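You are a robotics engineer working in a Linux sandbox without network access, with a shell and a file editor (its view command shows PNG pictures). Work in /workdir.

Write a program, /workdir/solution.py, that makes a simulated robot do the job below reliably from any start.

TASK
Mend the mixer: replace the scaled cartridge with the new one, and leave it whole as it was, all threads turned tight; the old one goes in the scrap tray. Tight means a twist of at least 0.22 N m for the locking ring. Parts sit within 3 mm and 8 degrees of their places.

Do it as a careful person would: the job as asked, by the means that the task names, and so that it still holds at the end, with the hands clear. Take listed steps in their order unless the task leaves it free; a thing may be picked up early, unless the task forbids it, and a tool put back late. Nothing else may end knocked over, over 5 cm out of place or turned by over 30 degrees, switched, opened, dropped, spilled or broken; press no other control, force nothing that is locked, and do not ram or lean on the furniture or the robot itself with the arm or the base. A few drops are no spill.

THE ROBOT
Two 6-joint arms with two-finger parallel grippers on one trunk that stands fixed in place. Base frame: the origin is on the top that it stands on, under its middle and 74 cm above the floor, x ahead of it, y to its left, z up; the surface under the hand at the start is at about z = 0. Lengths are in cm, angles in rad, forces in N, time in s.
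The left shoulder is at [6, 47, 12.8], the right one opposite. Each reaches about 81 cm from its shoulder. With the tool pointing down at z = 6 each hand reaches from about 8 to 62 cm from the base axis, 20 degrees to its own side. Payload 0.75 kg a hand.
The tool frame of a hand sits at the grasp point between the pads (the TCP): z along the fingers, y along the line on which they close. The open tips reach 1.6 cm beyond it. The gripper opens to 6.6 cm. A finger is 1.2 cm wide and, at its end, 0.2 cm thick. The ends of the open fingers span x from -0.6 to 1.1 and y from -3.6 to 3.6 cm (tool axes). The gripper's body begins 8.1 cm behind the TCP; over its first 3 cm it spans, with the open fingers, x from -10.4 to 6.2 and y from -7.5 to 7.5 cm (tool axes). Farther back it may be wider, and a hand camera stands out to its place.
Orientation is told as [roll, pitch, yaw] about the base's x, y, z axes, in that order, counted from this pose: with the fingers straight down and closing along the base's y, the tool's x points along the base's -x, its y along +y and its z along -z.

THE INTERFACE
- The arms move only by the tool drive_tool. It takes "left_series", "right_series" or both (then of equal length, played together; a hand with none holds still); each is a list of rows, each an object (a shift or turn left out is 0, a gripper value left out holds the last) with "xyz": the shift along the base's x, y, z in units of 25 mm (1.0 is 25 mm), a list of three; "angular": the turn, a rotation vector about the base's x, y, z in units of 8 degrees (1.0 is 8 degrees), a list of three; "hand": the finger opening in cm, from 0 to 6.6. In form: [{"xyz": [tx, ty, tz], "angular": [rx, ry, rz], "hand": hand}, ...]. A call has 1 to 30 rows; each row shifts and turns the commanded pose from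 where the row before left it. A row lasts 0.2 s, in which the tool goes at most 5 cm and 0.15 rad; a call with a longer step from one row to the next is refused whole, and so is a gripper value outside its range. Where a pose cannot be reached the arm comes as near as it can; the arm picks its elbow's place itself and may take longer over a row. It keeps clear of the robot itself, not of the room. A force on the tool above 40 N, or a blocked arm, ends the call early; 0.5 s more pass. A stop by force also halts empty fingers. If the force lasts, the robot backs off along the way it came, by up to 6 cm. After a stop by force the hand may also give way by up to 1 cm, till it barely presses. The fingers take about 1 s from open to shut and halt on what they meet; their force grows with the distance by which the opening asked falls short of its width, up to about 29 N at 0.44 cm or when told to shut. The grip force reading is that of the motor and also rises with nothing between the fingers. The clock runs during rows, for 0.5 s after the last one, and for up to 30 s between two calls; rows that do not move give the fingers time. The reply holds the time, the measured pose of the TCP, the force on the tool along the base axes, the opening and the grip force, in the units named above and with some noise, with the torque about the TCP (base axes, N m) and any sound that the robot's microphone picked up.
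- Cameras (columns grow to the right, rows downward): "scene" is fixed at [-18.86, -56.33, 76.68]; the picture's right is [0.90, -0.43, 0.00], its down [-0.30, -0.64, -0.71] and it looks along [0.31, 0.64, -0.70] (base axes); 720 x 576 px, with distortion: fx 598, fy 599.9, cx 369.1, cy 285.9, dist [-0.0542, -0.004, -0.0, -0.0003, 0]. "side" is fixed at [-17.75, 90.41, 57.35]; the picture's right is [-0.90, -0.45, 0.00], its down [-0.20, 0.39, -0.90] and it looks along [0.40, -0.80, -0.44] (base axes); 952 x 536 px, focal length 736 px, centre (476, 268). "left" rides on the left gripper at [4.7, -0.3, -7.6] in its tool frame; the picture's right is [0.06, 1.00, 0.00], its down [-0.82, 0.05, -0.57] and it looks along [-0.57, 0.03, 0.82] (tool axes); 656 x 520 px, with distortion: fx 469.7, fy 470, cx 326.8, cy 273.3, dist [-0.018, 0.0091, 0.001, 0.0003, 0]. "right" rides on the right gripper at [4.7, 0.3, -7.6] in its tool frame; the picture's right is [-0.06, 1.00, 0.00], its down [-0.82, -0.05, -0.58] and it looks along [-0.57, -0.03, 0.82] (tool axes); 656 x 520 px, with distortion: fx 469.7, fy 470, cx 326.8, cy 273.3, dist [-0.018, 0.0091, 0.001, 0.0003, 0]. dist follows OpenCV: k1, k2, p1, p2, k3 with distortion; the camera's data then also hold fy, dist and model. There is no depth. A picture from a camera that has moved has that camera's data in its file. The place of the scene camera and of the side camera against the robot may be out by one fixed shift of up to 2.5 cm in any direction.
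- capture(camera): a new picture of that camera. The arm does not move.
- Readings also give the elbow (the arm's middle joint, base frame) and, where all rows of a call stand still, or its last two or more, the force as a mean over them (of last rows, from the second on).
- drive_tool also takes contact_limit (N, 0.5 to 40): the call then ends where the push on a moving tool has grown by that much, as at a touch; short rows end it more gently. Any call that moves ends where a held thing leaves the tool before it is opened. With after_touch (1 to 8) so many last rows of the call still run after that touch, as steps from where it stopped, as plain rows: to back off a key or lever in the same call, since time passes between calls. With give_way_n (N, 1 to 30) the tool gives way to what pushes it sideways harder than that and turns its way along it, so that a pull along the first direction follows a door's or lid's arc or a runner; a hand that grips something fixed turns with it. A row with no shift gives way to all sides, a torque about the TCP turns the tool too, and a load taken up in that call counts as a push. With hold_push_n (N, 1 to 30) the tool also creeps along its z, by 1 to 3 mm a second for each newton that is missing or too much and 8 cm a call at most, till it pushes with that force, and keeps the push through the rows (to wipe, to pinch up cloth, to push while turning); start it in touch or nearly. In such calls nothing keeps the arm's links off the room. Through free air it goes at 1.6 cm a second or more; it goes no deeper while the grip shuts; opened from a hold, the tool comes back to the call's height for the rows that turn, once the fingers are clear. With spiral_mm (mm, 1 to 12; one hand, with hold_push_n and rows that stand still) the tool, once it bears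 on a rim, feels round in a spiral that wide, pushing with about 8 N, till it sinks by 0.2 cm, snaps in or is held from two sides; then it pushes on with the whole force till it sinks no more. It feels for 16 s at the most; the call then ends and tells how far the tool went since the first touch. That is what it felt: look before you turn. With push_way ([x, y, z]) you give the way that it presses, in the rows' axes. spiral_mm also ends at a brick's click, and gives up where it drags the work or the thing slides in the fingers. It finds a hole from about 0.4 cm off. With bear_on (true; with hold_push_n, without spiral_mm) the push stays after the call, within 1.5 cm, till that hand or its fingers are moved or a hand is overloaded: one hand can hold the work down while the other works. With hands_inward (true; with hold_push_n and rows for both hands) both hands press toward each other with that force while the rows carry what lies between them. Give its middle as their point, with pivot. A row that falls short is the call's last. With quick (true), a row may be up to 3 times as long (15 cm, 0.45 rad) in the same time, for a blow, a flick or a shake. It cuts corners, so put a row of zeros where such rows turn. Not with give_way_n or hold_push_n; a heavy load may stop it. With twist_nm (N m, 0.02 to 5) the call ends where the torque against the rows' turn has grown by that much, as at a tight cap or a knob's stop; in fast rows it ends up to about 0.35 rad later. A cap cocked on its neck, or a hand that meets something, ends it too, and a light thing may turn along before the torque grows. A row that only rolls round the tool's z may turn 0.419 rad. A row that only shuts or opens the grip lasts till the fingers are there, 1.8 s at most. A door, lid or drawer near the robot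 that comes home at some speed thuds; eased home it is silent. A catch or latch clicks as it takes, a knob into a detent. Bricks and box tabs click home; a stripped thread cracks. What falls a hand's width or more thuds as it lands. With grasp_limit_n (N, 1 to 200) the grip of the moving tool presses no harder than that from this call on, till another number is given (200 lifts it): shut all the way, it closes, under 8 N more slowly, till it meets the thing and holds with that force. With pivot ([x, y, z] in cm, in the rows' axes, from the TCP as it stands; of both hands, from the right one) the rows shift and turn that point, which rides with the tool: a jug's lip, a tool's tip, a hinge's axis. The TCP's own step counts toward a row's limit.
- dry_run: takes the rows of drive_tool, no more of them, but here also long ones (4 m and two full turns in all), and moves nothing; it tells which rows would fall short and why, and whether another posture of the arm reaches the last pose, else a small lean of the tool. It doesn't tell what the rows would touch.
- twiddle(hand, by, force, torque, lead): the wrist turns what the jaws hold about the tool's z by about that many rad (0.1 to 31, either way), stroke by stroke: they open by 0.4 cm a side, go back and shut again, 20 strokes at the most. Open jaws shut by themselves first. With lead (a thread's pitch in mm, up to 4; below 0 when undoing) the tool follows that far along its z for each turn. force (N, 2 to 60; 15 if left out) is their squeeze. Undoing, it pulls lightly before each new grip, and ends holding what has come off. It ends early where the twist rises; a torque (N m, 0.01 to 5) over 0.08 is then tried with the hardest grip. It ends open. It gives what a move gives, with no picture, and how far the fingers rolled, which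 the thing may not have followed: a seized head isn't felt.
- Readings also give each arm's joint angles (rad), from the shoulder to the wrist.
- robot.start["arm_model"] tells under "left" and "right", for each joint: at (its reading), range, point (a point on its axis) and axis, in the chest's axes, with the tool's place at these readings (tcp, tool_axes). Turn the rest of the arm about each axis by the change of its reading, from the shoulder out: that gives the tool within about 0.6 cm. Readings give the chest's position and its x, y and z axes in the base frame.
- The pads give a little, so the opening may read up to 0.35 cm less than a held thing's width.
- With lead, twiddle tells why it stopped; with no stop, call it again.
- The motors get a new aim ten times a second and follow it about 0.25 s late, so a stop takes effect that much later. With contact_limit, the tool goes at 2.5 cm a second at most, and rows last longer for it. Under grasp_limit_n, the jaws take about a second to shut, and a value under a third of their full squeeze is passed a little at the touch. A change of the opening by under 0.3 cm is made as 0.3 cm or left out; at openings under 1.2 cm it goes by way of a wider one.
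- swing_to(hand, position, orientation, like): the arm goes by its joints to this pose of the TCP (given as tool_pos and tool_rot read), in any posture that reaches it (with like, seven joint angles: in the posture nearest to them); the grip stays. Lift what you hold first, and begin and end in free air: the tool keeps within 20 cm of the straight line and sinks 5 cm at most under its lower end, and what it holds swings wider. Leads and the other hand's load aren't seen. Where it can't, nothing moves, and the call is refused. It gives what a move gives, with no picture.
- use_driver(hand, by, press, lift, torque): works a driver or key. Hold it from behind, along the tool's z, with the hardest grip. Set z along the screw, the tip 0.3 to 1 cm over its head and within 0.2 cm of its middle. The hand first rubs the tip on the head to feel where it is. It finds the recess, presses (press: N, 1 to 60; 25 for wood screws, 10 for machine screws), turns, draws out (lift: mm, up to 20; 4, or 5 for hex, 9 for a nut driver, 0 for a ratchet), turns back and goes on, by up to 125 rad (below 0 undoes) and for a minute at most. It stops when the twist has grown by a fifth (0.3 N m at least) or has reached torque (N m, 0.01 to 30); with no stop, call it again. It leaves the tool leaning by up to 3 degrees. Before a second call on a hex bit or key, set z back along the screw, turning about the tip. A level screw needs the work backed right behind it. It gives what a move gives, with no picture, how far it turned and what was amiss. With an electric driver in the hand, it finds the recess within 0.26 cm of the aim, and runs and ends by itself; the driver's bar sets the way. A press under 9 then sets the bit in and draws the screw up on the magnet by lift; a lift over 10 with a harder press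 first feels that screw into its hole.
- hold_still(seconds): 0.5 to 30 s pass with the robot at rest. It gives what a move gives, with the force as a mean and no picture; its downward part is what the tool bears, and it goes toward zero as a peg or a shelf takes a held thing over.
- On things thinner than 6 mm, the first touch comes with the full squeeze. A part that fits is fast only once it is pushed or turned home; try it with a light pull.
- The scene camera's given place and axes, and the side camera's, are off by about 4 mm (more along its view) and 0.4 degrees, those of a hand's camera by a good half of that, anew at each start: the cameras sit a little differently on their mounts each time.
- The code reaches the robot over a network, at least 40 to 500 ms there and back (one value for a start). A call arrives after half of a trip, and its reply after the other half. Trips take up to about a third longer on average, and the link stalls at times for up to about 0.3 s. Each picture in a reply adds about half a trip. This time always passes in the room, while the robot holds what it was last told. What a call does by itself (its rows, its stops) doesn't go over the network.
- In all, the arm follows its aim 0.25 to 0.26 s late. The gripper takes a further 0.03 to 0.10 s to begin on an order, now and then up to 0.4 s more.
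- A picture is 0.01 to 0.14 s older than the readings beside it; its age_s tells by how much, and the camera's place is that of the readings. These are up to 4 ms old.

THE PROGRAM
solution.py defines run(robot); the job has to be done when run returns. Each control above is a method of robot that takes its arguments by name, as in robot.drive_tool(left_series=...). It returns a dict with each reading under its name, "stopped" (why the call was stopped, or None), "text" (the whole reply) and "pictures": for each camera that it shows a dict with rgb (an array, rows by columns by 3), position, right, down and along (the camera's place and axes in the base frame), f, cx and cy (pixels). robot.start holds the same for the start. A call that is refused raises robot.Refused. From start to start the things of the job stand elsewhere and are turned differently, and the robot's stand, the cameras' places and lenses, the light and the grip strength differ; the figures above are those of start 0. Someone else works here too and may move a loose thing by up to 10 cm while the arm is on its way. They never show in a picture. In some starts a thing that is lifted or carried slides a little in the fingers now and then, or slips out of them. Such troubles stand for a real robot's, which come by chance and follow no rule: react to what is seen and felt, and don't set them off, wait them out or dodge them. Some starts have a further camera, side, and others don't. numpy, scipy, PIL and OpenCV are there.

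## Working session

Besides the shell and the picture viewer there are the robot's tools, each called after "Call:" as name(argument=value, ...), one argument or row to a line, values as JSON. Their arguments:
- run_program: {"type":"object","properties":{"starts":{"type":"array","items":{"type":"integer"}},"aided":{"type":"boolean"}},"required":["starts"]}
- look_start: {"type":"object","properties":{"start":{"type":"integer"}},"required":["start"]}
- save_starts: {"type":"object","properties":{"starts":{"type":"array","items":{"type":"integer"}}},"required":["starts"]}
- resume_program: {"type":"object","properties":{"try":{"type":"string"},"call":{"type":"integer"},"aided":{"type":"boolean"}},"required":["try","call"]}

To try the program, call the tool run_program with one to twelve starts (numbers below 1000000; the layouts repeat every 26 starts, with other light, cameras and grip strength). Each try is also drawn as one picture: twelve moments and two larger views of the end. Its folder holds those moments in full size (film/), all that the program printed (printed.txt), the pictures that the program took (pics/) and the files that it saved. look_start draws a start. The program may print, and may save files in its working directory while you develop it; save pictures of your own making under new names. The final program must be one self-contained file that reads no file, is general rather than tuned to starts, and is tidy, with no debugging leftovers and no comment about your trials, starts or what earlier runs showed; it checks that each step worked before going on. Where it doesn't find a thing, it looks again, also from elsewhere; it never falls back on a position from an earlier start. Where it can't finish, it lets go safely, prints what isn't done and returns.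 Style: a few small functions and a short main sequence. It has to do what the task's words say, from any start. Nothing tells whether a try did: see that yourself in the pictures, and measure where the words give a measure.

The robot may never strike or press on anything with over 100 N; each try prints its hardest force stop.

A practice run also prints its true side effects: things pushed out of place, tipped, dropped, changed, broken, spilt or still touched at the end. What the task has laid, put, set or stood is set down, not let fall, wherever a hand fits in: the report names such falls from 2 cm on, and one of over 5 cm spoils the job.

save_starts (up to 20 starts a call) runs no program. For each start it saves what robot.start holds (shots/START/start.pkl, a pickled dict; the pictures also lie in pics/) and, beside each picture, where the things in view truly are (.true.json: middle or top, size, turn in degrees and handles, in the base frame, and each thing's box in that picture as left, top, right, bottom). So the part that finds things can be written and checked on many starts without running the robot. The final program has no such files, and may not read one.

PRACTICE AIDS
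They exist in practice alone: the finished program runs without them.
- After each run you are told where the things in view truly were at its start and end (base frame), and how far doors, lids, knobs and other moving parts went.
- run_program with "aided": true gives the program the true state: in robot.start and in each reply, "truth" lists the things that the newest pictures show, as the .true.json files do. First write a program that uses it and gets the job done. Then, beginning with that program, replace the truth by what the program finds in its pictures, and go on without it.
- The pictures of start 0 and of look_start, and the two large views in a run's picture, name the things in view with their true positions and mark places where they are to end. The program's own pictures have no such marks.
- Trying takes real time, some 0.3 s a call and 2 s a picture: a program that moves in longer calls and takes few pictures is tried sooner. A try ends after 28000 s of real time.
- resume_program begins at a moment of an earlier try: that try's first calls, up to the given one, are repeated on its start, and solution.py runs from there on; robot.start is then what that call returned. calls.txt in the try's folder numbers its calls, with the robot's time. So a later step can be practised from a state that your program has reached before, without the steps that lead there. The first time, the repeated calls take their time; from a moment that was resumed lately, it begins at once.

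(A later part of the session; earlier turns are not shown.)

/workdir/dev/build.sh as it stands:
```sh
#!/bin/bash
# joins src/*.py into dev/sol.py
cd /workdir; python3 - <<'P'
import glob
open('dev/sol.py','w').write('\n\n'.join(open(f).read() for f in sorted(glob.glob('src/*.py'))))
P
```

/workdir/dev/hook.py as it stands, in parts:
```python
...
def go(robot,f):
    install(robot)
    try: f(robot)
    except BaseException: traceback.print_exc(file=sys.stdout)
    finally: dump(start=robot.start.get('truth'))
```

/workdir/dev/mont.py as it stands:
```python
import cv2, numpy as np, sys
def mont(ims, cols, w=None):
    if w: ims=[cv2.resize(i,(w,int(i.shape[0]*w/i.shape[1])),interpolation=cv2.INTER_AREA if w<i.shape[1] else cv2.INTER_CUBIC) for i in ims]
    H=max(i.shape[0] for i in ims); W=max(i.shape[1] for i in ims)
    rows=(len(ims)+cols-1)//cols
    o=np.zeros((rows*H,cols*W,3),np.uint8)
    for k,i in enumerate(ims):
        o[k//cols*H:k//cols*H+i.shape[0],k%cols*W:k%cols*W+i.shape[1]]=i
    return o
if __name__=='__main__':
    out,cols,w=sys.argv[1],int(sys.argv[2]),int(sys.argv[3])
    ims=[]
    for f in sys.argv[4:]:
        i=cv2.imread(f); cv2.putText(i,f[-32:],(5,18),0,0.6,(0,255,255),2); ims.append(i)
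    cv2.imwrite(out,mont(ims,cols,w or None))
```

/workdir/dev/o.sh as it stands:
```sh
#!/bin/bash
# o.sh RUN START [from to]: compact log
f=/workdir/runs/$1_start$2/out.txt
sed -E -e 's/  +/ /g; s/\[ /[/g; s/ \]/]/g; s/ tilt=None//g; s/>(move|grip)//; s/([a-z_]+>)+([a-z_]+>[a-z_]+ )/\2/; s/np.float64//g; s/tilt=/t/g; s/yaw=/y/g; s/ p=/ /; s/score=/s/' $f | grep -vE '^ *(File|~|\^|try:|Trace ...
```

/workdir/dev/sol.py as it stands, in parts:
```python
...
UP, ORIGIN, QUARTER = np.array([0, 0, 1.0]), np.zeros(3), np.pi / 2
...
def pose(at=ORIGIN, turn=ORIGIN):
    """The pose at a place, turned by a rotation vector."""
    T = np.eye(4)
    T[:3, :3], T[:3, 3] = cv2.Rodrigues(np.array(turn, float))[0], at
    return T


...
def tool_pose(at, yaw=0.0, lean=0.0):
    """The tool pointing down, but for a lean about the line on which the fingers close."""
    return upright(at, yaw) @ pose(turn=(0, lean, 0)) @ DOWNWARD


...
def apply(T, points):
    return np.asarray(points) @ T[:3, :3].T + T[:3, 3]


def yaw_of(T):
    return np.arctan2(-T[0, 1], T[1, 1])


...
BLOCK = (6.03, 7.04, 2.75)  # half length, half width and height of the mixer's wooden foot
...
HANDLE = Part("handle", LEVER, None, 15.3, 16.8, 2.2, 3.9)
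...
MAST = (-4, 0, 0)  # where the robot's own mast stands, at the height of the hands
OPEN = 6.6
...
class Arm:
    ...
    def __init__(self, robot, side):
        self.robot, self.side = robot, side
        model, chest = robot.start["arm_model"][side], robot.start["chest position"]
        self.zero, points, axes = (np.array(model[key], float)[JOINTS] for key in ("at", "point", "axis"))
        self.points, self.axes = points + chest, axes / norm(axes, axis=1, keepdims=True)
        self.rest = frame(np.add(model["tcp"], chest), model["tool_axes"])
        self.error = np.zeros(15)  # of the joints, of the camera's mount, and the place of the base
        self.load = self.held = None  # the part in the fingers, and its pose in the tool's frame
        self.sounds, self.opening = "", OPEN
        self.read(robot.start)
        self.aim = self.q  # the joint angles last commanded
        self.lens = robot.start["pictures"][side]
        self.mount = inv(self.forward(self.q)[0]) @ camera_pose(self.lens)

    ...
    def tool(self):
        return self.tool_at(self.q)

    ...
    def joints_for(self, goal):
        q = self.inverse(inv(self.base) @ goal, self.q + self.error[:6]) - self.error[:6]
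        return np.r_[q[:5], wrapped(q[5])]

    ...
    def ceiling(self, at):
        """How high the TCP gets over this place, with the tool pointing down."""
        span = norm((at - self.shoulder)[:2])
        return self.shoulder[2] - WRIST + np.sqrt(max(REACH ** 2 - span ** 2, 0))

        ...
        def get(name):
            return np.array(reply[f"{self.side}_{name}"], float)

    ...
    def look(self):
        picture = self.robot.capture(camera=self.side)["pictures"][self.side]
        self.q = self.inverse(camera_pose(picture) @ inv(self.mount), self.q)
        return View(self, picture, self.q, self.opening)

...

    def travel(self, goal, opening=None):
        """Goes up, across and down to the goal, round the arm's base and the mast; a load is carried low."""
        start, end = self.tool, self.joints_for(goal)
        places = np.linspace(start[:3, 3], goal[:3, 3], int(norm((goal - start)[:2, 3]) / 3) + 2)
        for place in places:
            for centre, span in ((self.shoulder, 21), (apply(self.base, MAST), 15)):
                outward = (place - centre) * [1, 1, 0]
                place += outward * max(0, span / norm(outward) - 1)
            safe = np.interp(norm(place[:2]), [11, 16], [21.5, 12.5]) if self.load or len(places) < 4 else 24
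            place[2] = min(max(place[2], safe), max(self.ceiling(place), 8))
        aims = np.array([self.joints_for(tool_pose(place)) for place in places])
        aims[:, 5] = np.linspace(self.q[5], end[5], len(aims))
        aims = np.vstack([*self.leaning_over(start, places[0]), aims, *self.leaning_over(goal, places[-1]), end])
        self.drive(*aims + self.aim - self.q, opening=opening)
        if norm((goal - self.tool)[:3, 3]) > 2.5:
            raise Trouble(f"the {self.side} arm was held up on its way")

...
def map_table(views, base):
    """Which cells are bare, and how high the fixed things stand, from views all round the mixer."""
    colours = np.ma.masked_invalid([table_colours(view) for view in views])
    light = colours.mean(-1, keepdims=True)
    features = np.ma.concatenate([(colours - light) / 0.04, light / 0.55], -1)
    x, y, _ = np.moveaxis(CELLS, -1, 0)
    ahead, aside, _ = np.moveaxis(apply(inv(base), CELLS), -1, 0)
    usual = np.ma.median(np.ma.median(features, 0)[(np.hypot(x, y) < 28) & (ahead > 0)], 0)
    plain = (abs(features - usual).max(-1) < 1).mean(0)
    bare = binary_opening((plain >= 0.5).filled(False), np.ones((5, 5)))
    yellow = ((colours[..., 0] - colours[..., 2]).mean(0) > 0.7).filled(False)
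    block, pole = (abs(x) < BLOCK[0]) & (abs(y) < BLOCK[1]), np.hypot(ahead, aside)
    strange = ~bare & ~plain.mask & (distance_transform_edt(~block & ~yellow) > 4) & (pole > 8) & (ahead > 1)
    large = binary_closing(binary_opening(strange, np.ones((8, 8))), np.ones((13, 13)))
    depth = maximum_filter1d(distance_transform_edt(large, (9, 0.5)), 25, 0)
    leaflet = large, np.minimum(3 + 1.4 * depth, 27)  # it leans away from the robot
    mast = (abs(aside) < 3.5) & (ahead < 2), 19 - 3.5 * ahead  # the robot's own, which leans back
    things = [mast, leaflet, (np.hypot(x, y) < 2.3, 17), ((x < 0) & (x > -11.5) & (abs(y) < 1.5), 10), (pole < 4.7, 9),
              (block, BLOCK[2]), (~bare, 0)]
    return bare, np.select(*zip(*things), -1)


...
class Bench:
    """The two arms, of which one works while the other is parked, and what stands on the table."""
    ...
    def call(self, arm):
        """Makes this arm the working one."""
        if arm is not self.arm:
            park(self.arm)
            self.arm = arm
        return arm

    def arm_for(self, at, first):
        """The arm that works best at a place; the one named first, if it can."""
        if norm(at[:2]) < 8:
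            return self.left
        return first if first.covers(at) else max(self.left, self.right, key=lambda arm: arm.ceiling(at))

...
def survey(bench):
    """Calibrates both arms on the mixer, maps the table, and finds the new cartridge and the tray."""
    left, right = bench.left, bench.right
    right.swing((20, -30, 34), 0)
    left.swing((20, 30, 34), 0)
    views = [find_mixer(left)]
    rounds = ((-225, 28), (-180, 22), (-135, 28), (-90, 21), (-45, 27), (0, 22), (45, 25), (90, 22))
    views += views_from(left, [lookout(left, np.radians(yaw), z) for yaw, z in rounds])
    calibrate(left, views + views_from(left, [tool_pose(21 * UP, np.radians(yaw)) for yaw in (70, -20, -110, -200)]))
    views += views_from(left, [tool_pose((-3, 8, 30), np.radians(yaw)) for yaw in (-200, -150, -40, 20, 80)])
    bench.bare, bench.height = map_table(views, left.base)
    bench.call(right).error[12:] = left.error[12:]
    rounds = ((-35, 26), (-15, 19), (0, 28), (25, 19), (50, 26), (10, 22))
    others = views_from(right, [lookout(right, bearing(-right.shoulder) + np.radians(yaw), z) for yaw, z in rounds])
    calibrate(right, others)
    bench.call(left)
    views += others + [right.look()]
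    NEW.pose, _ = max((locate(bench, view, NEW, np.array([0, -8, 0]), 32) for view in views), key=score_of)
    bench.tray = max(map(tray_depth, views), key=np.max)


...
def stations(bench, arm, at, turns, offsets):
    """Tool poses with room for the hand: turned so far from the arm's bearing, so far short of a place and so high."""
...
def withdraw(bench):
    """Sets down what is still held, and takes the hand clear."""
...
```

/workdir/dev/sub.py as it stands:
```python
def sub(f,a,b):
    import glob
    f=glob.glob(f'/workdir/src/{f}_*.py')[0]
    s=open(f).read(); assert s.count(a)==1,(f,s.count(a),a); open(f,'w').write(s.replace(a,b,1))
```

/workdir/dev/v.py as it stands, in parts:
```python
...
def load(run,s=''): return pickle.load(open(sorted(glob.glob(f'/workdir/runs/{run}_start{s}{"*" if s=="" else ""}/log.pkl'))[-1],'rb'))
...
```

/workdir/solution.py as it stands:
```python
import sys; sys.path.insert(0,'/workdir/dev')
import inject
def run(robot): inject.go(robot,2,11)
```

Call:
run_program(
  starts=[146,134],
  aided=true,
)

```text
start 146: the program ran to its end; ended at 1196 s after 743 calls; force stops 0; side effects: none; picture: runs/043_start146/film.png
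truly, at the start (base frame, cm): new cartridge middle [22.4, 1.9, 3.3], turned 105.0 degrees; mixer shroud middle [16.0, 12.0, 13.0], turned -90.0 degrees; mixer handle middle [13.0, 12.0, 16.5], turned -90.0 degrees; scrap top [14.2, -12.1, 0.4], turned -65.0 degrees; mixer leaflet middle [37.0, 32.3, 13.3], turned -95.0 degrees; notebook middle [47.0, -36.0, 0.7], turned -82.0 degrees
truly, at the end (base frame, cm): new cartridge middle [15.8, 11.9, 13.5], turned -93.0 degrees; mixer shroud middle [16.0, 12.0, 13.0], turned -89.0 degrees; mixer handle middle [13.0, 12.0, 16.5], turned -90.0 degrees; scaled cartridge middle [14.5, -12.5, 3.7], turned -11.0 degrees; scrap top [14.2, -12.1, 0.4], turned -65.0 degrees; mixer leaflet middle [37.0, 32.3, 13.3], turned -95.0 degrees; scrap tray middle [14.2, -12.1, 1.4], turned -65.0 degrees; notebook middle [47.0, -36.0, 0.7], turned -82.0 degrees; marker pen middle [49.0, -21.0, 0.9], turned -15.0 degrees

start 134: the program ran to its end; ended at 726 s after 253 calls; force stops 0; side effects: none; picture: runs/043_start134/film.png
truly, at the start (base frame, cm): new cartridge middle [21.3, -1.1, 3.3], turned -79.0 degrees; mixer shroud middle [16.0, 12.0, 13.0], turned -90.0 degrees; mixer handle middle [13.0, 12.0, 16.5], turned -90.0 degrees; scrap top [20.0, -23.0, 0.4], turned -94.0 degrees; mixer leaflet middle [48.2, 40.4, 13.3], turned -94.0 degrees; notebook middle [47.0, -36.0, 0.7], turned -82.0 degrees; scrap tray middle [20.0, -23.0, 1.4], turned -94.0 degrees
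truly, at the end (base frame, cm): new cartridge middle [21.3, -1.1, 3.3], turned -79.0 degrees; heat limiter middle [16.0, 12.0, 14.4], turned -90.0 degrees; locking ring middle [16.0, 12.0, 12.6], turned -90.0 degrees; mixer shroud middle [59.7, -17.0, 2.3], turned 1.0 degrees; mixer handle middle [27.4, 21.6, 1.2], turned -138.0 degrees; scaled cartridge middle [15.8, 12.0, 13.5], turned -90.0 degrees; scrap top [20.0, -23.0, 0.4], turned -94.0 degrees; scrap tray middle [20.0, -23.0, 1.4], turned -94.0 degrees; mixer leaflet middle [44.6, 39.4, 13.3], turned -103.0 degrees; notebook middle [47.0, -36.0, 0.7], turned -82.0 degrees
```

```bash
cd /workdir && W=250 dev/o.sh 043 134 100 260 | grep -v " locate" | grep -v "VIEW.*look_from $" | head -130; tail -5 runs/043_start134/out.txt | cut -c1-300
```

```text
#100 l 179 take>lift [-0.1 0.2 17.15] t[-0.4 0.7] y-1 F=[-1. -0.5 -4.9] Tz=0.06 w=4.43 foot=[-0.01 0.14 14.51] T: shroud [0. 0.1 14.4] y0 t0
#101 l 179 take>lift [-0.02 0.06 18.14] t[-0.2 0.2] y-1 F=[-0.3 0.8 -4.6] Tz=-0.08 w=4.43 foot=[0.08 -0.02 15.5] T: shroud [0. 0. 15.4] y0 t0
#102 l 180 take>lift [-0.01 0.17 19.15] t[-0.2 0.] y-0 F=[-1.1 -0.6 -4.4] Tz=-0.04 w=4.43 foot=[0.09 0.08 16.51] T: shroud [0.1 0.1 16.5] y0 t0
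#103 l 181 take>lift [0.01 0.12 20.02] t[-0.2 0.2] y-0 F=[0. -1.1 -4.8] Tz=-0.08 w=4.43 foot=[0.11 0.03 17.38] T: shroud [0.1 0. 17.3] y0 t0
#104 l 182 take>lift [0.02 0.03 21.13] t[-0.2 0.2] y-0 F=[0.5 0.3 -3.9] Tz=-0.08 w=4.43 foot=[0.12 -0.06 18.49] T: shroud [0.1 -0.1 18.4] y0 t0
DROP ('shroud', 'set_down+travel', 1) row 3 of 11
#105 l 189 set_down>travel [12.12 -1.27 19.66] t[0.3 -0.4] y-0 F=[-1.1 0.9 0.8] Tz=-0.05 w=6.41 T: shroud [43.7 -29. 0.1] y91 t90
#106 l 187 set_down>travel [12.12 -1.27 19.66] t[0.3 -0.4] y-0 F=[-1.1 0.9 0.8] Tz=-0.05 w=6.41 foot=[12.25 -1.38 17.02] {'stopped': 'stopped in row 1 (practice drop): the held thing left the tool'} 
Once more, as the shroud has slipped out of the fingers.
#107 l 192 look_from>travel [11.28 0.13 20.34] t[-0.6 0.9] y-59 F=[4.3 -8.6 2.] Tz=0.13 w=6.41 
#109 l 198 look_from>travel [10.88 -2.04 21.86] t[1. -1.] y33 F=[2.2 -1.6 3.4] Tz=-0.1 w=6.41 
#111 l 207 look_from>travel [11.46 -1.46 23.91] t[-0.8 1.4] y-161 F=[-3.1 4.5 -3.7] Tz=0.12 w=6.41 
#112 l 210 look_from>travel [11.8 -1.31 24.65] t[-0.5 1.3] y152 F=[-4.3 5.9 -3.3] Tz=0.08 w=6.41 
#114 l 213 look_from>travel [12.35 -1.32 24.99] t[-0.3 0.2] y-149 F=[-3.6 4.3 -3.9] Tz=-0.06 w=6.41 
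#116 l 216 look_from>travel [12.4 -1.36 24.52] t[-0.3 -0.3] y-89 F=[4. -6.4 1.2] Tz=-0.06 w=6.41 
#118 l 219 look_from>travel [12.4 -1. 24.9] t[0. 0.3] y-29 F=[1.7 -3. -1.1] Tz=-0.11 w=6.41 
#120 l 222 look_from>travel [12.26 -1.1 25.22] t[0.4 -0.1] y31 F=[-0.8 1.5 -4.1] Tz=-0.11 w=6.41 
#122 l 225 look_from>travel [12.26 -1.26 25.51] t[0.5 -0.4] y90 F=[-2.2 4.5 -2.] Tz=-0.04 w=6.41 
#124 l 257 look_from>travel [21.5 10.78 15.62] t[0. -0.9] y-38 F=[0.4 -0.2 3.9] Tz=0.0 w=6.41 
#126 l 264 look_from>travel [21.8 8.78 14.51] t[-0. 0.6] y54 F=[-5.3 5.2 -1.1] Tz=-0.09 w=6.41 
#128 l 272 look_from>travel [3.91 4.64 21.22] t[-0.5 0.3] y-65 F=[3.1 -8.1 1.9] Tz=0.1 w=6.41 
#130 l 279 look_from>travel [5.91 4.36 21.46] t[0.6 -0.1] y-158 F=[-1.7 1. 3.] Tz=0.08 w=6.41 
#132 l 286 look_from>travel [32.37 -0.72 10.54] t[-0.8 0.8] y170 F=[-12. 9.2 -2.5] Tz=0.08 w=6.41 
#134 l 289 look_from>travel [32.71 -1.17 11.12] t[0.3 -0.5] y-131 F=[5.7 -3.3 2.7] Tz=-0.07 w=6.41 
#136 l 292 look_from>travel [32.33 -0.89 9.81] t[-0.8 0.4] y-71 F=[15.4 -13.3 0.8] Tz=-0.11 w=6.41 
#138 l 295 look_from>travel [32.27 -1.3 11.22] t[0.5 -0.5] y-11 F=[13. -10.8 3.2] Tz=-0.11 w=6.41 
#140 l 300 look_from>travel [32.26 -1.27 11.94] t[1.1 0.3] y108 F=[3.9 -3. 3.1] Tz=-0.1 w=6.41 
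#142 l 324 look_from>travel [7.17 5.43 24.] t[-0.9 -0.2] y-55 F=[5.1 -7. 3.1] Tz=0.07 w=6.41 
#143 l 325 look_from>travel [6.29 5.79 21.13] t[-0.8 -0.5] y-61 F=[5.1 -6.7 2.3] Tz=0.09 w=6.41 
#145 l 331 look_from>travel [5.23 3.55 21.61] t[1.2 -0.9] y30 F=[1.8 -1.2 3.5] Tz=-0.08 w=6.41 
#147 l 340 look_from>travel [20.28 14.64 24.21] t[-1.6 0.9] y-160 F=[-5.2 2.7 -2.9] Tz=0.12 w=6.41 
#148 l 342 look_from>travel [21.9 15.72 24.54] t[-1.3 1.2] y-180 F=[-6.4 3.5 -4.1] Tz=0.08 w=6.41 
#150 l 345 look_from>travel [22.61 16.1 24.68] t[-0.7 -0.1] y-121 F=[-1. 1.2 -4.1] Tz=-0.11 w=6.41 
#152 l 348 look_from>travel [22.56 16.18 25.15] t[0.2 -0.5] y-60 F=[6.3 -3. 2.6] Tz=-0.13 w=6.41 
#154 l 351 look_from>travel [22.28 16.1 25.15] t[0.6 -0.3] y-1 F=[7.1 -2.4 1.8] Tz=-0.12 w=6.41 
#156 l 354 look_from>travel [22.04 16.14 25.17] t[0.4 0.4] y58 F=[0.1 1.2 -1.4] Tz=-0.12 w=6.41 
#158 l 357 look_from>travel [22. 16.01 25.25] t[-0. 0.2] y118 F=[-7.2 3.7 -4.7] Tz=-0.07 w=6.41 
#160 l 392 look_from>travel [8.03 11.61 24.02] t[-0.5 -0.5] y-47 F=[5.5 -5.7 2.9] Tz=0.09 w=6.41 
#161 l 393 look_from>travel [7.49 11.62 15.71] t[-0.1 -1.3] y-53 F=[0.6 -1.3 3.5] Tz=0.11 w=6.41 
#163 l 399 look_from>travel [6.72 9.1 20.54] t[0.5 0.3] y37 F=[-1.6 3.5 -0.5] Tz=-0.06 w=6.41 
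#165 l 406 look_from>travel [9.49 9.77 15.44] t[-0.1 -0.3] y-53 F=[0.4 -1.4 3.8] Tz=0.09 w=6.41 
#167 l 412 look_from>travel [9.26 7.65 20.49] t[-0.1 0.7] y39 F=[-3.5 6.3 -3.2] Tz=-0.08 w=6.41 
#169 l 419 look_from>travel [16.33 18.02 15.69] t[0.2 -0.5] y-33 F=[0.5 -2.1 3.4] Tz=0.1 w=6.41 
#171 l 424 look_from>travel [16.56 16.15 14.6] t[0. 0.5] y58 F=[-5. 3.4 -1.3] Tz=-0.13 w=6.41 
#173 l 430 look_from>travel [19.16 18.1 15.] t[-0.5 0.] y-30 F=[-5.5 2.5 -2.7] Tz=0.14 w=6.41 
#175 l 437 look_from>travel [20.08 15.76 15.02] t[0.7 -0.1] y61 F=[1.4 -0.2 0.6] Tz=-0.06 w=6.41 
#177 l 446 look_from>travel [9.45 15.53 24.02] t[-1. 0.2] y-101 F=[4.8 -4.9 3.8] Tz=0.07 w=6.41 
#178 l 450 look_from>travel [2.47 15.58 25.23] t[0.1 0.7] y153 F=[3.8 -4.3 3.5] Tz=0.07 w=6.41 
#180 l 453 look_from>travel [2.24 16.03 25.05] t[-0.2 -0.1] y-149 F=[1.3 -4.8 5.3] Tz=-0.07 w=6.41 
#182 l 456 look_from>travel [2.27 16.15 25.07] t[-0. -0.5] y-88 F=[2.2 -5. 3.6] Tz=-0.08 w=6.41 
#184 l 459 look_from>travel [2.31 16.2 25.03] t[0.1 -0.5] y-28 F=[0.8 -0.9 2.3] Tz=-0.13 w=6.41 
#186 l 462 look_from>travel [2.21 16.25 25.02] t[0.6 0.3] y32 F=[1.8 0.7 0.6] Tz=-0.07 w=6.41 
#188 l 465 look_from>travel [2.19 16.13 24.88] t[0.3 0.5] y91 F=[-0.2 2.9 -2.4] Tz=-0.13 w=6.41 
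#190 l 496 look_from>travel [-6.23 14.14 24.99] t[-1.2 -0.1] y-93 F=[1.3 -1.4 0.6] Tz=0.05 w=6.41 
#191 l 502 look_from>travel [-14.35 19.45 25.13] t[-0.1 0.2] y112 F=[-0.9 -2.9 3.6] Tz=0.09 w=6.41 
#193 l 512 look_from>travel [0.53 9.21 23.95] t[-1.2 0.4] y-87 F=[-2. 6.2 -4.5] Tz=-0.05 w=6.41 
#194 l 513 look_from>travel [3.12 7.41 21.45] t[-0.8 -0.7] y-67 F=[0.1 -1.6 2.7] Tz=-0.07 w=6.41 
#196 l 520 look_from>travel [5.39 6.14 21.] t[0.4 0.6] y-157 F=[-0.9 1.5 1.5] Tz=0.09 w=6.41 
#198 l 526 look_from>travel [-7.12 -1.12 24.71] t[0.3 0.5] y124 F=[0. 4.5 -2.7] Tz=0.11 w=6.41 
#200 l 530 look_from>travel [-7.56 -1.2 24.95] t[-0.3 0.3] y-177 F=[0.4 6.4 -4.7] Tz=-0.1 w=6.41 
#202 l 533 look_from>travel [-7.72 -1.31 25.03] t[-0.4 -0.1] y-118 F=[0. 3.2 -2.7] Tz=-0.09 w=6.41 
#204 l 536 look_from>travel [-7.7 -1.42 25.01] t[0.1 -0.8] y-57 F=[0.7 -6.5 2.3] Tz=-0.08 w=6.41 
#206 l 539 look_from>travel [-7.7 -1.11 25.03] t[0.5 0.] y2 F=[1.1 -3.1 0.8] Tz=-0.09 w=6.41 
#208 l 542 look_from>travel [-7.78 -1.09 25.05] t[0.3 0.2] y62 F=[0.1 4.1 -3.4] Tz=-0.12 w=6.41 
#210 l 577 look_from>travel [-0.72 1.65 21.1] t[-0.7 -0.2] y-74 F=[1.3 -8. 2.5] Tz=0.08 w=6.41 
#212 l 583 look_from>travel [-1.52 -0.26 21.55] t[0.6 -0.7] y17 F=[0.6 3.8 -1.] Tz=-0.11 w=6.41 
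#214 l 591 look_from>travel [-4.08 -1.68 21.1] t[-0.4 0.3] y-81 F=[1.5 -1.6 1.6] Tz=0.07 w=6.41 
#216 l 598 look_from>travel [-5. -5.16 20.89] t[0.9 0.5] y55 F=[0.1 4.8 0.3] Tz=-0.1 w=6.41 
#218 l 608 look_from>travel [-0.41 -14.25 22.83] t[-0.9 0.5] y-132 F=[-3.6 15.2 -6.3] Tz=0.06 w=6.41 
#219 l 611 look_from>travel [2.1 -18.93 12.22] t[-0.2 0.1] y134 F=[0.3 -3.3 2.9] Tz=0.09 w=6.41 
#221 l 614 look_from>travel [2.49 -18.44 11.17] t[-0.8 1.3] y-168 F=[3.2 -13.8 2.] Tz=-0.09 w=6.41 
#223 l 618 look_from>travel [2.49 -18.33 12.01] t[-0.4 -0.2] y-107 F=[3.5 -18.6 1.5] Tz=-0.1 w=6.41 
#225 l 621 look_from>travel [2.61 -18.43 12.41] t[0.3 -0.7] y-48 F=[4.1 -17.1 2.4] Tz=-0.09 w=6.41 
#227 l 624 look_from>travel [2.16 -18.61 12.77] t[0.8 -0.7] y12 F=[2.4 -11.1 2.9] Tz=-0.06 w=6.41 
#229 l 627 look_from>travel [2.09 -18.64 12.76] t[0.3 -0.1] y71 F=[2.2 -7.4 2.5] Tz=-0.06 w=6.41 
#231 l 655 park>travel [0.6 15.56 29.07] t[-0.8 -0.3] y-85 F=[0.1 -4.3 2.8] Tz=0.07 w=6.41 
#232 l 656 park>travel [0.55 17.2 29.83] t[-0.7 -0.4] y-91 F=[1.1 -5.1 3.6] Tz=0.07 w=6.41 
#233 r 663 look_from>travel [18.79 -21.17 23.75] t[-0.4 -0.8] y-75 F=[-7.9 -9. -4.3] Tz=0.09 w=6.59 
#234 r 664 look_from>travel [21.79 -18.37 19.08] t[-0.2 -0.3] y-97 F=[1.4 3.3 3.4] Tz=0.11 w=6.59 
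#236 r 667 look_from>travel [22.22 -18.77 18.04] t[-0.4 -0.8] y-39 F=[8.3 10.1 3.6] Tz=-0.11 w=6.59 
#238 r 670 look_from>travel [22.16 -18.78 19.15] t[-0.2 0.1] y21 F=[-5.3 -6.5 -4.8] Tz=-0.11 w=6.59 
#240 r 674 look_from>travel [22.37 -18.69 19.48] t[0.4 0.5] y81 F=[-9. -10.2 -4.3] Tz=-0.08 w=6.59 
#242 r 677 look_from>travel [22.3 -18.57 18.56] t[-0. -0.2] y140 F=[5.5 6.9 3.7] Tz=-0.05 w=6.59 
#244 r 680 look_from>travel [22.07 -18.54 18.37] t[-0.3 -0.6] y-160 F=[8. 8.9 1.8] Tz=-0.06 w=6.59 
#246 r 709 park>travel [-0.91 -41.81 29.59] t[0.6 1.6] y92 F=[2.8 2. 2.8] Tz=0.08 w=6.59 
#247 l 712 look_from>travel [13.29 6.16 15.59] t[0.2 -0.2] y-52 F=[1. -0.8 2.3] Tz=-0.09 w=6.41 
#249 l 718 look_from>travel [13.49 3.45 15.09] t[0.8 -0.1] y41 F=[0.6 -0.8 3.3] Tz=-0.09 w=6.41 
Stopped, as the shroud is nowhere to be seen. Not done: remove the shroud, remove the heat limiter, remove the locking ring, scrap the scaled cartridge, refit the new cartridge, refit the locking ring, refit the heat limiter, refit the shroud, refit 
#251 l 726 park>travel [0.76 17.22 29.42] t[-1.5 1.] y-90 F=[0.5 -1. -1.6] Tz=0.11 w=6.41 
END real 511 calls 251
#250 VIEW 97 search>look_closely>look_at>look_from 
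   locate shroud v97 [19.42  7.54  2.31] yaw=-165.4 tilt=[-55.4 -14.5] up=0.0 score=0.21
Stopped, as the shroud is nowhere to be seen. Not done: remove the shroud, remove the heat limiter, remove the locking ring, scrap the scaled cartridge, refit the new cartridge, refit the locking ring, refit the heat limiter, refit the shroud, refit the handle.
#251 l 726 withdraw>park>travel p=[ 0.76 17.22 29.42] tilt=[-1.5  1. ] yaw=-90 F=[ 0.5 -1.  -1.6] Tz=0.11 w=6.41  
END real 511 calls 251
```

View /workdir/runs/043_start134/film.png

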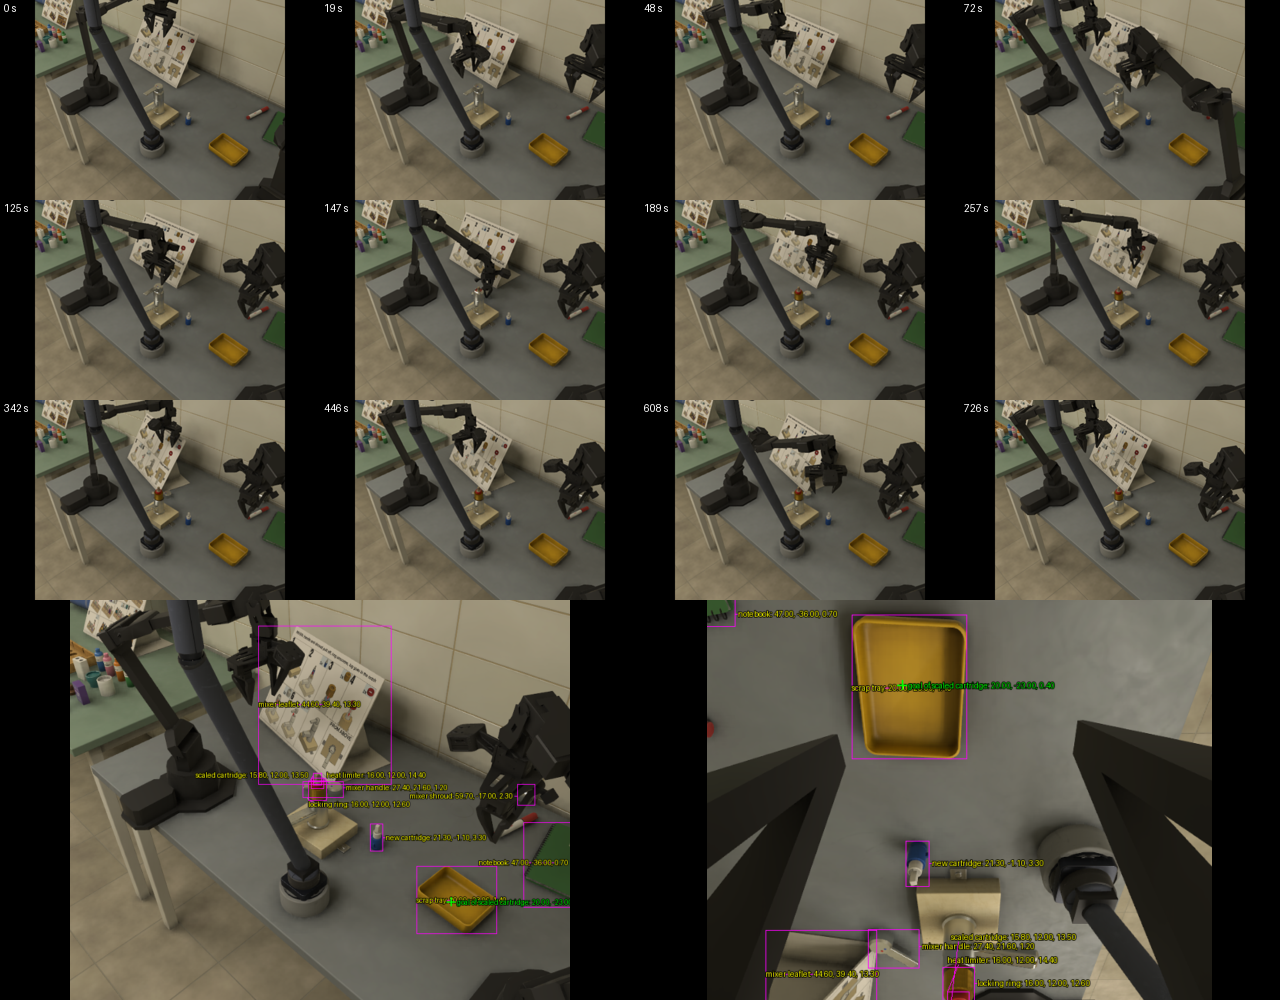

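```bash
cd /workdir && cat dev/v.py | head -40; python3 - <<'EOF'
import sys,pickle,numpy as np
sys.path.insert(0,'/workdir/dev')
import hook, sol
d=pickle.load(open('/workdir/runs/043_start134/log.pkl','rb'))
ev=[(c['n'],c['truth'],c['where'][-30:],c['tool'][:3,3].round(1),round(np.degrees(sol.yaw_of(c['tool'])))) for c in d['calls']]+[(v.n,v.truth,'VIEW',v.tool[:3,3].round(1),0) for v in d['views']]
last=None
for n,tr,w,p,y in sorted(ev,key=lambda e:e[0]):
    for o in tr or []:
        if 'leaflet' in o['name']:
            s=(tuple(np.round(o['centre'],1)),round(o['yaw']),o.get('tilt'),tuple(o['size']))
            if s!=last: print(n,w,p,y,s)
            last=s
print(d['M'])
EOF
```

```text
import sys,pickle,glob; sys.path.insert(0,'/workdir/dev')
import sol; from sol import *
from mont import mont
from vis import zoom,draw
np.set_printoptions(precision=2,suppress=True,linewidth=200)
def load(run,s=''): return pickle.load(open(sorted(glob.glob(f'/workdir/runs/{run}_start{s}{"*" if s=="" else ""}/log.pkl'))[-1],'rb'))
def bright(v): return np.clip((v.rgb/255.)**.7*280,0,255).astype(np.uint8)
def pic(v,tag=''):
    im=bright(v)[...,::-1].copy(); cv2.putText(im,tag,(5,22),0,0.7,(0,255,255),2); return im
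def over(v,X,c=None,half=None,size=384,r=1.1,tag=''):
    u=v.project(X) if len(X) else None
    if half is None: half=max(np.ptp(np.clip(u,0,660),axis=0).max()*.58,20)
    c=(np.clip(u,0,660).min(0)+np.clip(u,0,660).max(0))/2 if c is None else v.project(c)
    im,M=zoom(bright(v),c,half,size/2/half)
    if len(X): draw(im,u,M=M,r=r)
    im=cv2.resize(im,(size,size)); cv2.putText(im,tag,(5,18),0,0.55,(0,255,255),2); return im
def save(ims,cols,w=None): cv2.imwrite('/workdir/out/a.png',mont(ims,cols,w))
if __name__=='__main__':
    V=load(sys.argv[1],sys.argv[2])['views']; cols,w=int(sys.argv[3]),int(sys.argv[4]); sel=sys.argv[5:]
    save([pic(v,f'{i} {v.tag[-40:]}') for i,v in enumerate(V) if not sel or str(i) in sel or any(not s.isdigit() and s in v.tag for s in sel)],cols,w or None)
1 survey>swing [ 20.1 -29.9  33.3] 0 ((np.float64(48.2), np.float64(40.4), np.float64(13.3)), -94, 0, (42.0, 19.3, 26.5))
140 ch>look_round>look_from>travel [32.3 -1.3 11.9] 108 ((np.float64(43.7), np.float64(40.8), np.float64(13.3)), -105, 0, (42.0, 19.3, 26.5))
142 osely>look_at>look_from>travel [ 7.2  5.4 24. ] -55 ((np.float64(42.9), np.float64(40.8), np.float64(13.3)), -107, 0, (42.0, 19.3, 26.5))
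173 osely>look_at>look_from>travel [19.2 18.1 15. ] -30 ((np.float64(44.1), np.float64(39.5), np.float64(13.3)), -104, 0, (42.0, 19.3, 26.5))
175 osely>look_at>look_from>travel [20.1 15.8 15. ] 61 ((np.float64(44.5), np.float64(39.4), np.float64(13.3)), -103, 0, (42.0, 19.3, 26.5))
176 VIEW [20.  15.7 15. ] 0 ((np.float64(44.6), np.float64(39.4), np.float64(13.3)), -103, 0, (42.0, 19.3, 26.5))
[16. 12.  0.]
```

```bash
cd /workdir && cat > dev/leaf.py <<'EOF'
import sys,pickle,glob,numpy as np
sys.path.insert(0,'/workdir/dev')
import hook, sol
for run in sys.argv[1:]:
  for f in sorted(glob.glob(f'/workdir/runs/{run}_start*/log.pkl')):
    d=pickle.load(open(f,'rb'))
    ev=[(c['n'],c['truth'],c['where'][-34:],c['tool'][:3,3].round(),round(np.degrees(sol.yaw_of(c['tool'])))) for c in d['calls']]+[(v.n,v.truth,'VIEW',v.tool[:3,3].round(),0) for v in d['views']]
    last={};out=[]
    for n,tr,w,p,y in sorted(ev,key=lambda e:e[0]):
        for o in tr or []:
            if not any(k in o['name'] for k in ('cartridge','shroud','handle','limiter','locking','scrap')):
                s=np.r_[o['centre'][:2],o['yaw']/5]; k=o['name']
                if k in last and np.abs(s-last[k]).max()>0.3: out.append(f"   #{n} {k} {(s-last[k]).round(1)} {w} {p} {y}")
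                if k not in last or np.abs(s-last[k]).max()>0.3: last[k]=s
    print(f.split('/')[-2],len(out)); print('\n'.join(out[:4])) if out else 0
EOF
python3 dev/leaf.py 041 042 043 2>&1 | tail -70
```

```text
041_start101 0
041_start102 0
041_start103 0
041_start105 0
041_start107 0
041_start109 0
041_start111 0
041_start114 0
041_start115 0
041_start119 0
041_start120 0
041_start127 0
042_start105 0
042_start107 0
042_start114 0
042_start115 0
042_start130 0
042_start132 0
042_start134 0
042_start136 0
042_start138 0
042_start140 0
042_start143 0
042_start146 0
043_start134 4
   #140 mixer leaflet [-4.5  0.4 -2.2] search>look_round>look_from>travel [32. -1. 12.] 108
   #142 mixer leaflet [-0.8  0.  -0.4] k_closely>look_at>look_from>travel [ 7.  5. 24.] -55
   #173 mixer leaflet [ 1.2 -1.3  0.6] k_closely>look_at>look_from>travel [19. 18. 15.] -30
   #175 mixer leaflet [ 0.4 -0.1  0.2] k_closely>look_at>look_from>travel [20. 16. 15.] 61
043_start146 0
```

```bash
cd /workdir && cat > /tmp/ed.py <<'EOF'
import sys; sys.path.insert(0,'/workdir/dev')
from sub import sub
sub('c', '''    def travel(self, goal, opening=None):
        """Goes up, across and down to the goal, round the arm's base and the mast; a load is carried low."""
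        start, end = self.tool, self.joints_for(goal)
        places = np.linspace(start[:3, 3], goal[:3, 3], int(norm((goal - start)[:2, 3]) / 3) + 2)
        for place in places:
            for centre, span in ((self.shoulder, 21), (apply(self.base, MAST), 15)):
                outward = (place - centre) * [1, 1, 0]
                place += outward * max(0, span / norm(outward) - 1)
            safe = np.interp(norm(place[:2]), [11, 16], [21.5, 12.5]) if self.load or len(places) < 4 else 24
            place[2] = min(max(place[2], safe), max(self.ceiling(place), 8))
        aims = np.array([self.joints_for(tool_pose(place)) for place in places])
''', '''    def waypoint(self, place, low):
        """A place near this one that is over the things on the table, and where the hand has room to turn."""
        for centre, span in ((self.shoulder, 21), (apply(self.base, MAST), 15)):
            outward = (place - centre) * [1, 1, 0]
            place = place + outward * max(0, span / norm(outward) - 1)
        for share in np.arange(1, 0, -0.05):  # toward the mixer, while the leaflet is in the way
            at = place * [share, share, 1]
            safe = np.interp(norm(at[:2]), [11, 16], [21.5, 12.5]) if low else 24
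            at[2] = min(max(at[2], safe), max(self.ceiling(at), 8))
            sweep = np.interp(self.leaflet[:, 2] - at[2], [-3.5, -2.5, 11], [0, 4.5, 11.5])
            if (norm((self.leaflet - at)[:, :2], axis=1) >= sweep).all():
                break
        return at

    def travel(self, goal, opening=None):
        """Goes up, across and down to the goal; a load is carried low."""
        start, end = self.tool, self.joints_for(goal)
        line = np.linspace(start[:3, 3], goal[:3, 3], int(norm((goal - start)[:2, 3]) / 3) + 2)
        places = [self.waypoint(place, low=self.load or len(line) < 4) for place in line]
        aims = np.array([self.joints_for(tool_pose(place)) for place in places])
''')
sub('c', '''        self.sounds, self.opening = "", OPEN
''', '''        self.leaflet = np.empty((0, 3))  # points on the one tall thing that is easily knocked
        self.sounds, self.opening = "", OPEN
''')
sub('e', '''    """Which cells are bare, and how high the fixed things stand, from views all round the mixer."""''',
'''    """Which cells are bare, how high the fixed things stand, and points on the leaflet, from views all round."""''')
sub('e', '''    leaflet = large, np.minimum(3 + 1.4 * depth, 27)  # it leans away from the robot
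''', '''    leaflet = np.minimum(3 + 1.4 * depth, 27)  # it leans away from the robot
''')
sub('e', '''    things = [mast, leaflet, (np.hypot(x, y) < 2.3, 17), ((x < 0) & (x > -11.5) & (abs(y) < 1.5), 10), (pole < 4.7, 9),
              (block, BLOCK[2]), (~bare, 0)]
    return bare, np.select(*zip(*things), -1)
''', '''    things = [mast, (large, leaflet), (np.hypot(x, y) < 2.3, 17), ((x < 0) & (x > -11.5) & (abs(y) < 1.5), 10),
              (pole < 4.7, 9), (block, BLOCK[2]), (~bare, 0)]
    return bare, np.select(*zip(*things), -1), np.dstack([x, y, leaflet])[large]
''')
sub('e', '''    bench.bare, bench.height = map_table(views, left.base)
''', '''    bench.bare, bench.height, left.leaflet = map_table(views, left.base)
    right.leaflet = left.leaflet
''')
EOF
python3 /tmp/ed.py && dev/build.sh && awk 'length>120' dev/sol.py; cat dev/hm.py
cat > dev/wp.py <<'EOF'
import sys,pickle,glob,numpy as np
sys.path.insert(0,'/workdir/dev')
import hook, sol; from sol import *
for run in sys.argv[1:]:
  for f in sorted(glob.glob(f'/workdir/runs/{run}_start*/log.pkl')):
    d=pickle.load(open(f,'rb')); L,R=d['L'],d['R']
    V=[v for v in d['views'] if v.tag.startswith('survey') and v.arm.side=='left']
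    V=V[:-9]+V[-5:]
    for v in V: v.place()
    HANDLE.pose=pose(UP*HANDLE.seat)
    bare,h,leaf=map_table(V,L.base)
    out=[];n=0
    for c in d['calls']:
        if not c['where'].endswith('travel') and 'travel>' not in c['where']: continue
        arm=L if c['side']=='left' else R; p=c['tool'][:3,3]; n+=1
        arm.leaflet=np.empty((0,3)); a=arm.waypoint(p,True); arm.leaflet=leaf; b=arm.waypoint(p,True)
        if norm((a-b)[:2])>0.1: out.append(f"#{c['n']}{c['side'][0]} {c['where'].split('>')[-2][:9]} {p.round()} {norm((a-b)[:2]):.0f}")
    print(f.split('/')[-2],n,len(out),out[:5])
EOF
python3 dev/wp.py 031 032 043 2>&1 | cut -c1-260
```

```text
import sys; sys.path.insert(0,'/workdir/dev')
from v import *
import os
ims=[]
files=sum((sorted(glob.glob(f'/workdir/runs/{r}_start*/log.pkl')) for r in sys.argv[1:]),[])
for f in files:
    a=f.split('/')[-2]; c=f'/workdir/out/hm_{a}.pkl'
    if not os.path.exists(c):
        log=pickle.load(open(f,'rb')); b=log['bench']
        V=[v for v in log['views'] if v.tag.startswith('survey') and v.arm.side=='left']; V=[v for v in V if v.tag!='survey' ]
        pickle.dump((V,b.left.base,log['M'],log['start'],b.left.shoulder),open(c,'wb'))
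    V,base,M,start,sh=pickle.load(open(c,'rb'))
    V=[v for v in V if abs(v.tool[2,3]-21)>.9 or norm(v.tool[:2,3])>2]
    bare,h=map_table(V,base)
    im=cv2.applyColorMap(np.clip((h+1)*9,0,255).astype(np.uint8),cv2.COLORMAP_VIRIDIS); im=cv2.resize(im,None,fx=2,fy=2,interpolation=cv2.INTER_NEAREST)
    px=lambda p:(int((p[0]+60)*4),int((p[1]+60)*4))
    for o in start:
        if 'leaflet' in o['name']:
            T=upright(np.array(o['centre'])-M,np.radians(o['yaw'])); P=apply(T,np.array([[1,1,0],[1,-1,0],[-1,-1,0],[-1,1,0]])*o['size']/2)
            cv2.polylines(im,[np.array([px(p) for p in P])],True,(0,0,255),1)
            l=apply(inv(T),CELLS); inside=(abs(l[...,0])<20.5)&(abs(l[...,1])<9.2)&(l[...,0]>-12); true=(l[...,1]+9.65)*26.5/19.3
            d=(h-true)[inside]; print(a,len(V),o['centre'][:2],o['yaw'],'diff pct',np.percentile(d,[1,10,50,90]).round(1))
    cv2.circle(im,px(sh),40,(255,255,255),1)
    im=im[::-1][:330,130:].copy(); cv2.putText(im,a,(5,20),0,.6,(255,255,255),1); ims.append(im)
save(ims,5)
031_start18 56 0 []
031_start26 79 0 []
031_start27 56 0 []
031_start28 60 0 []
031_start29 144 0 []
031_start31 72 0 []
031_start33 62 0 []
031_start38 57 0 []
031_start39 73 0 []
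031_start40 67 0 []
031_start41 69 0 []
031_start44 76 0 []
032_start29 70 0 []
032_start30 55 0 []
032_start32 71 0 []
032_start34 59 0 []
032_start35 56 0 []
032_start36 57 4 ['#66l set_down [15.  3.  8.] 1', '#80l look_from [14.  4. 16.] 1', '#558l look_from [13.  5. 16.] 1', '#560l reach_for [15.  3.  6.] 1']
032_start37 56 0 []
032_start42 55 0 []
032_start43 59 0 []
032_start45 60 0 []
032_start52 58 0 []
032_start53 56 0 []
043_start134 89 5 ['#132l look_from [32. -1. 11.] 5', '#134l look_from [33. -1. 11.] 5', '#136l look_from [32. -1. 10.] 5', '#138l look_from [32. -1. 11.] 5', '#140l look_from [32. -1. 12.] 5']
043_start146 90 0 []
```

```bash
cd /workdir && sed -i 's/bare,h=map_table(V,base)/bare,h,_=map_table(V,base)/' dev/hm.py && cp dev/sol.py solution_v7.py && cat > solution.py <<'EOF'
import sys; sys.path.insert(0,'/workdir/dev')
import hook, sol, numpy as np
def f(r):
    b=sol.Bench(r); sol.survey(b)
    leaf=b.left.leaflet; near=leaf[np.linalg.norm(leaf[:,:2],axis=1)<45]
    front=near[np.linalg.norm(near[:,:2],axis=1).argmin()]*[1,1,0]
    spots=[(32,-1),(26,-6),(34,-12),front[:2]+(-2,0),front[:2]+(-2,10),front[:2]+(6,-4),front[:2]+(12,-5),front[:2]+(3,18)]
    for s in spots:
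        at=np.r_[s,0.]; print('NOTE spot',at)
        arm=b.arm_for(at,b.left)
        try:
            for T in sol.stations(b,arm,at,np.linspace(-2.6,2.6,4),[(0,25)])+sol.stations(b,arm,at,(0,1.6,-1.6,2.4),[(2,15)]):
                b.call(arm).travel(T,6.6)
            arm.look()
        except sol.Trouble as t: print('Trouble',t)
    sol.withdraw(b)
def run(robot): hook.go(robot,f)
EOF
```

```text
(no output)
```

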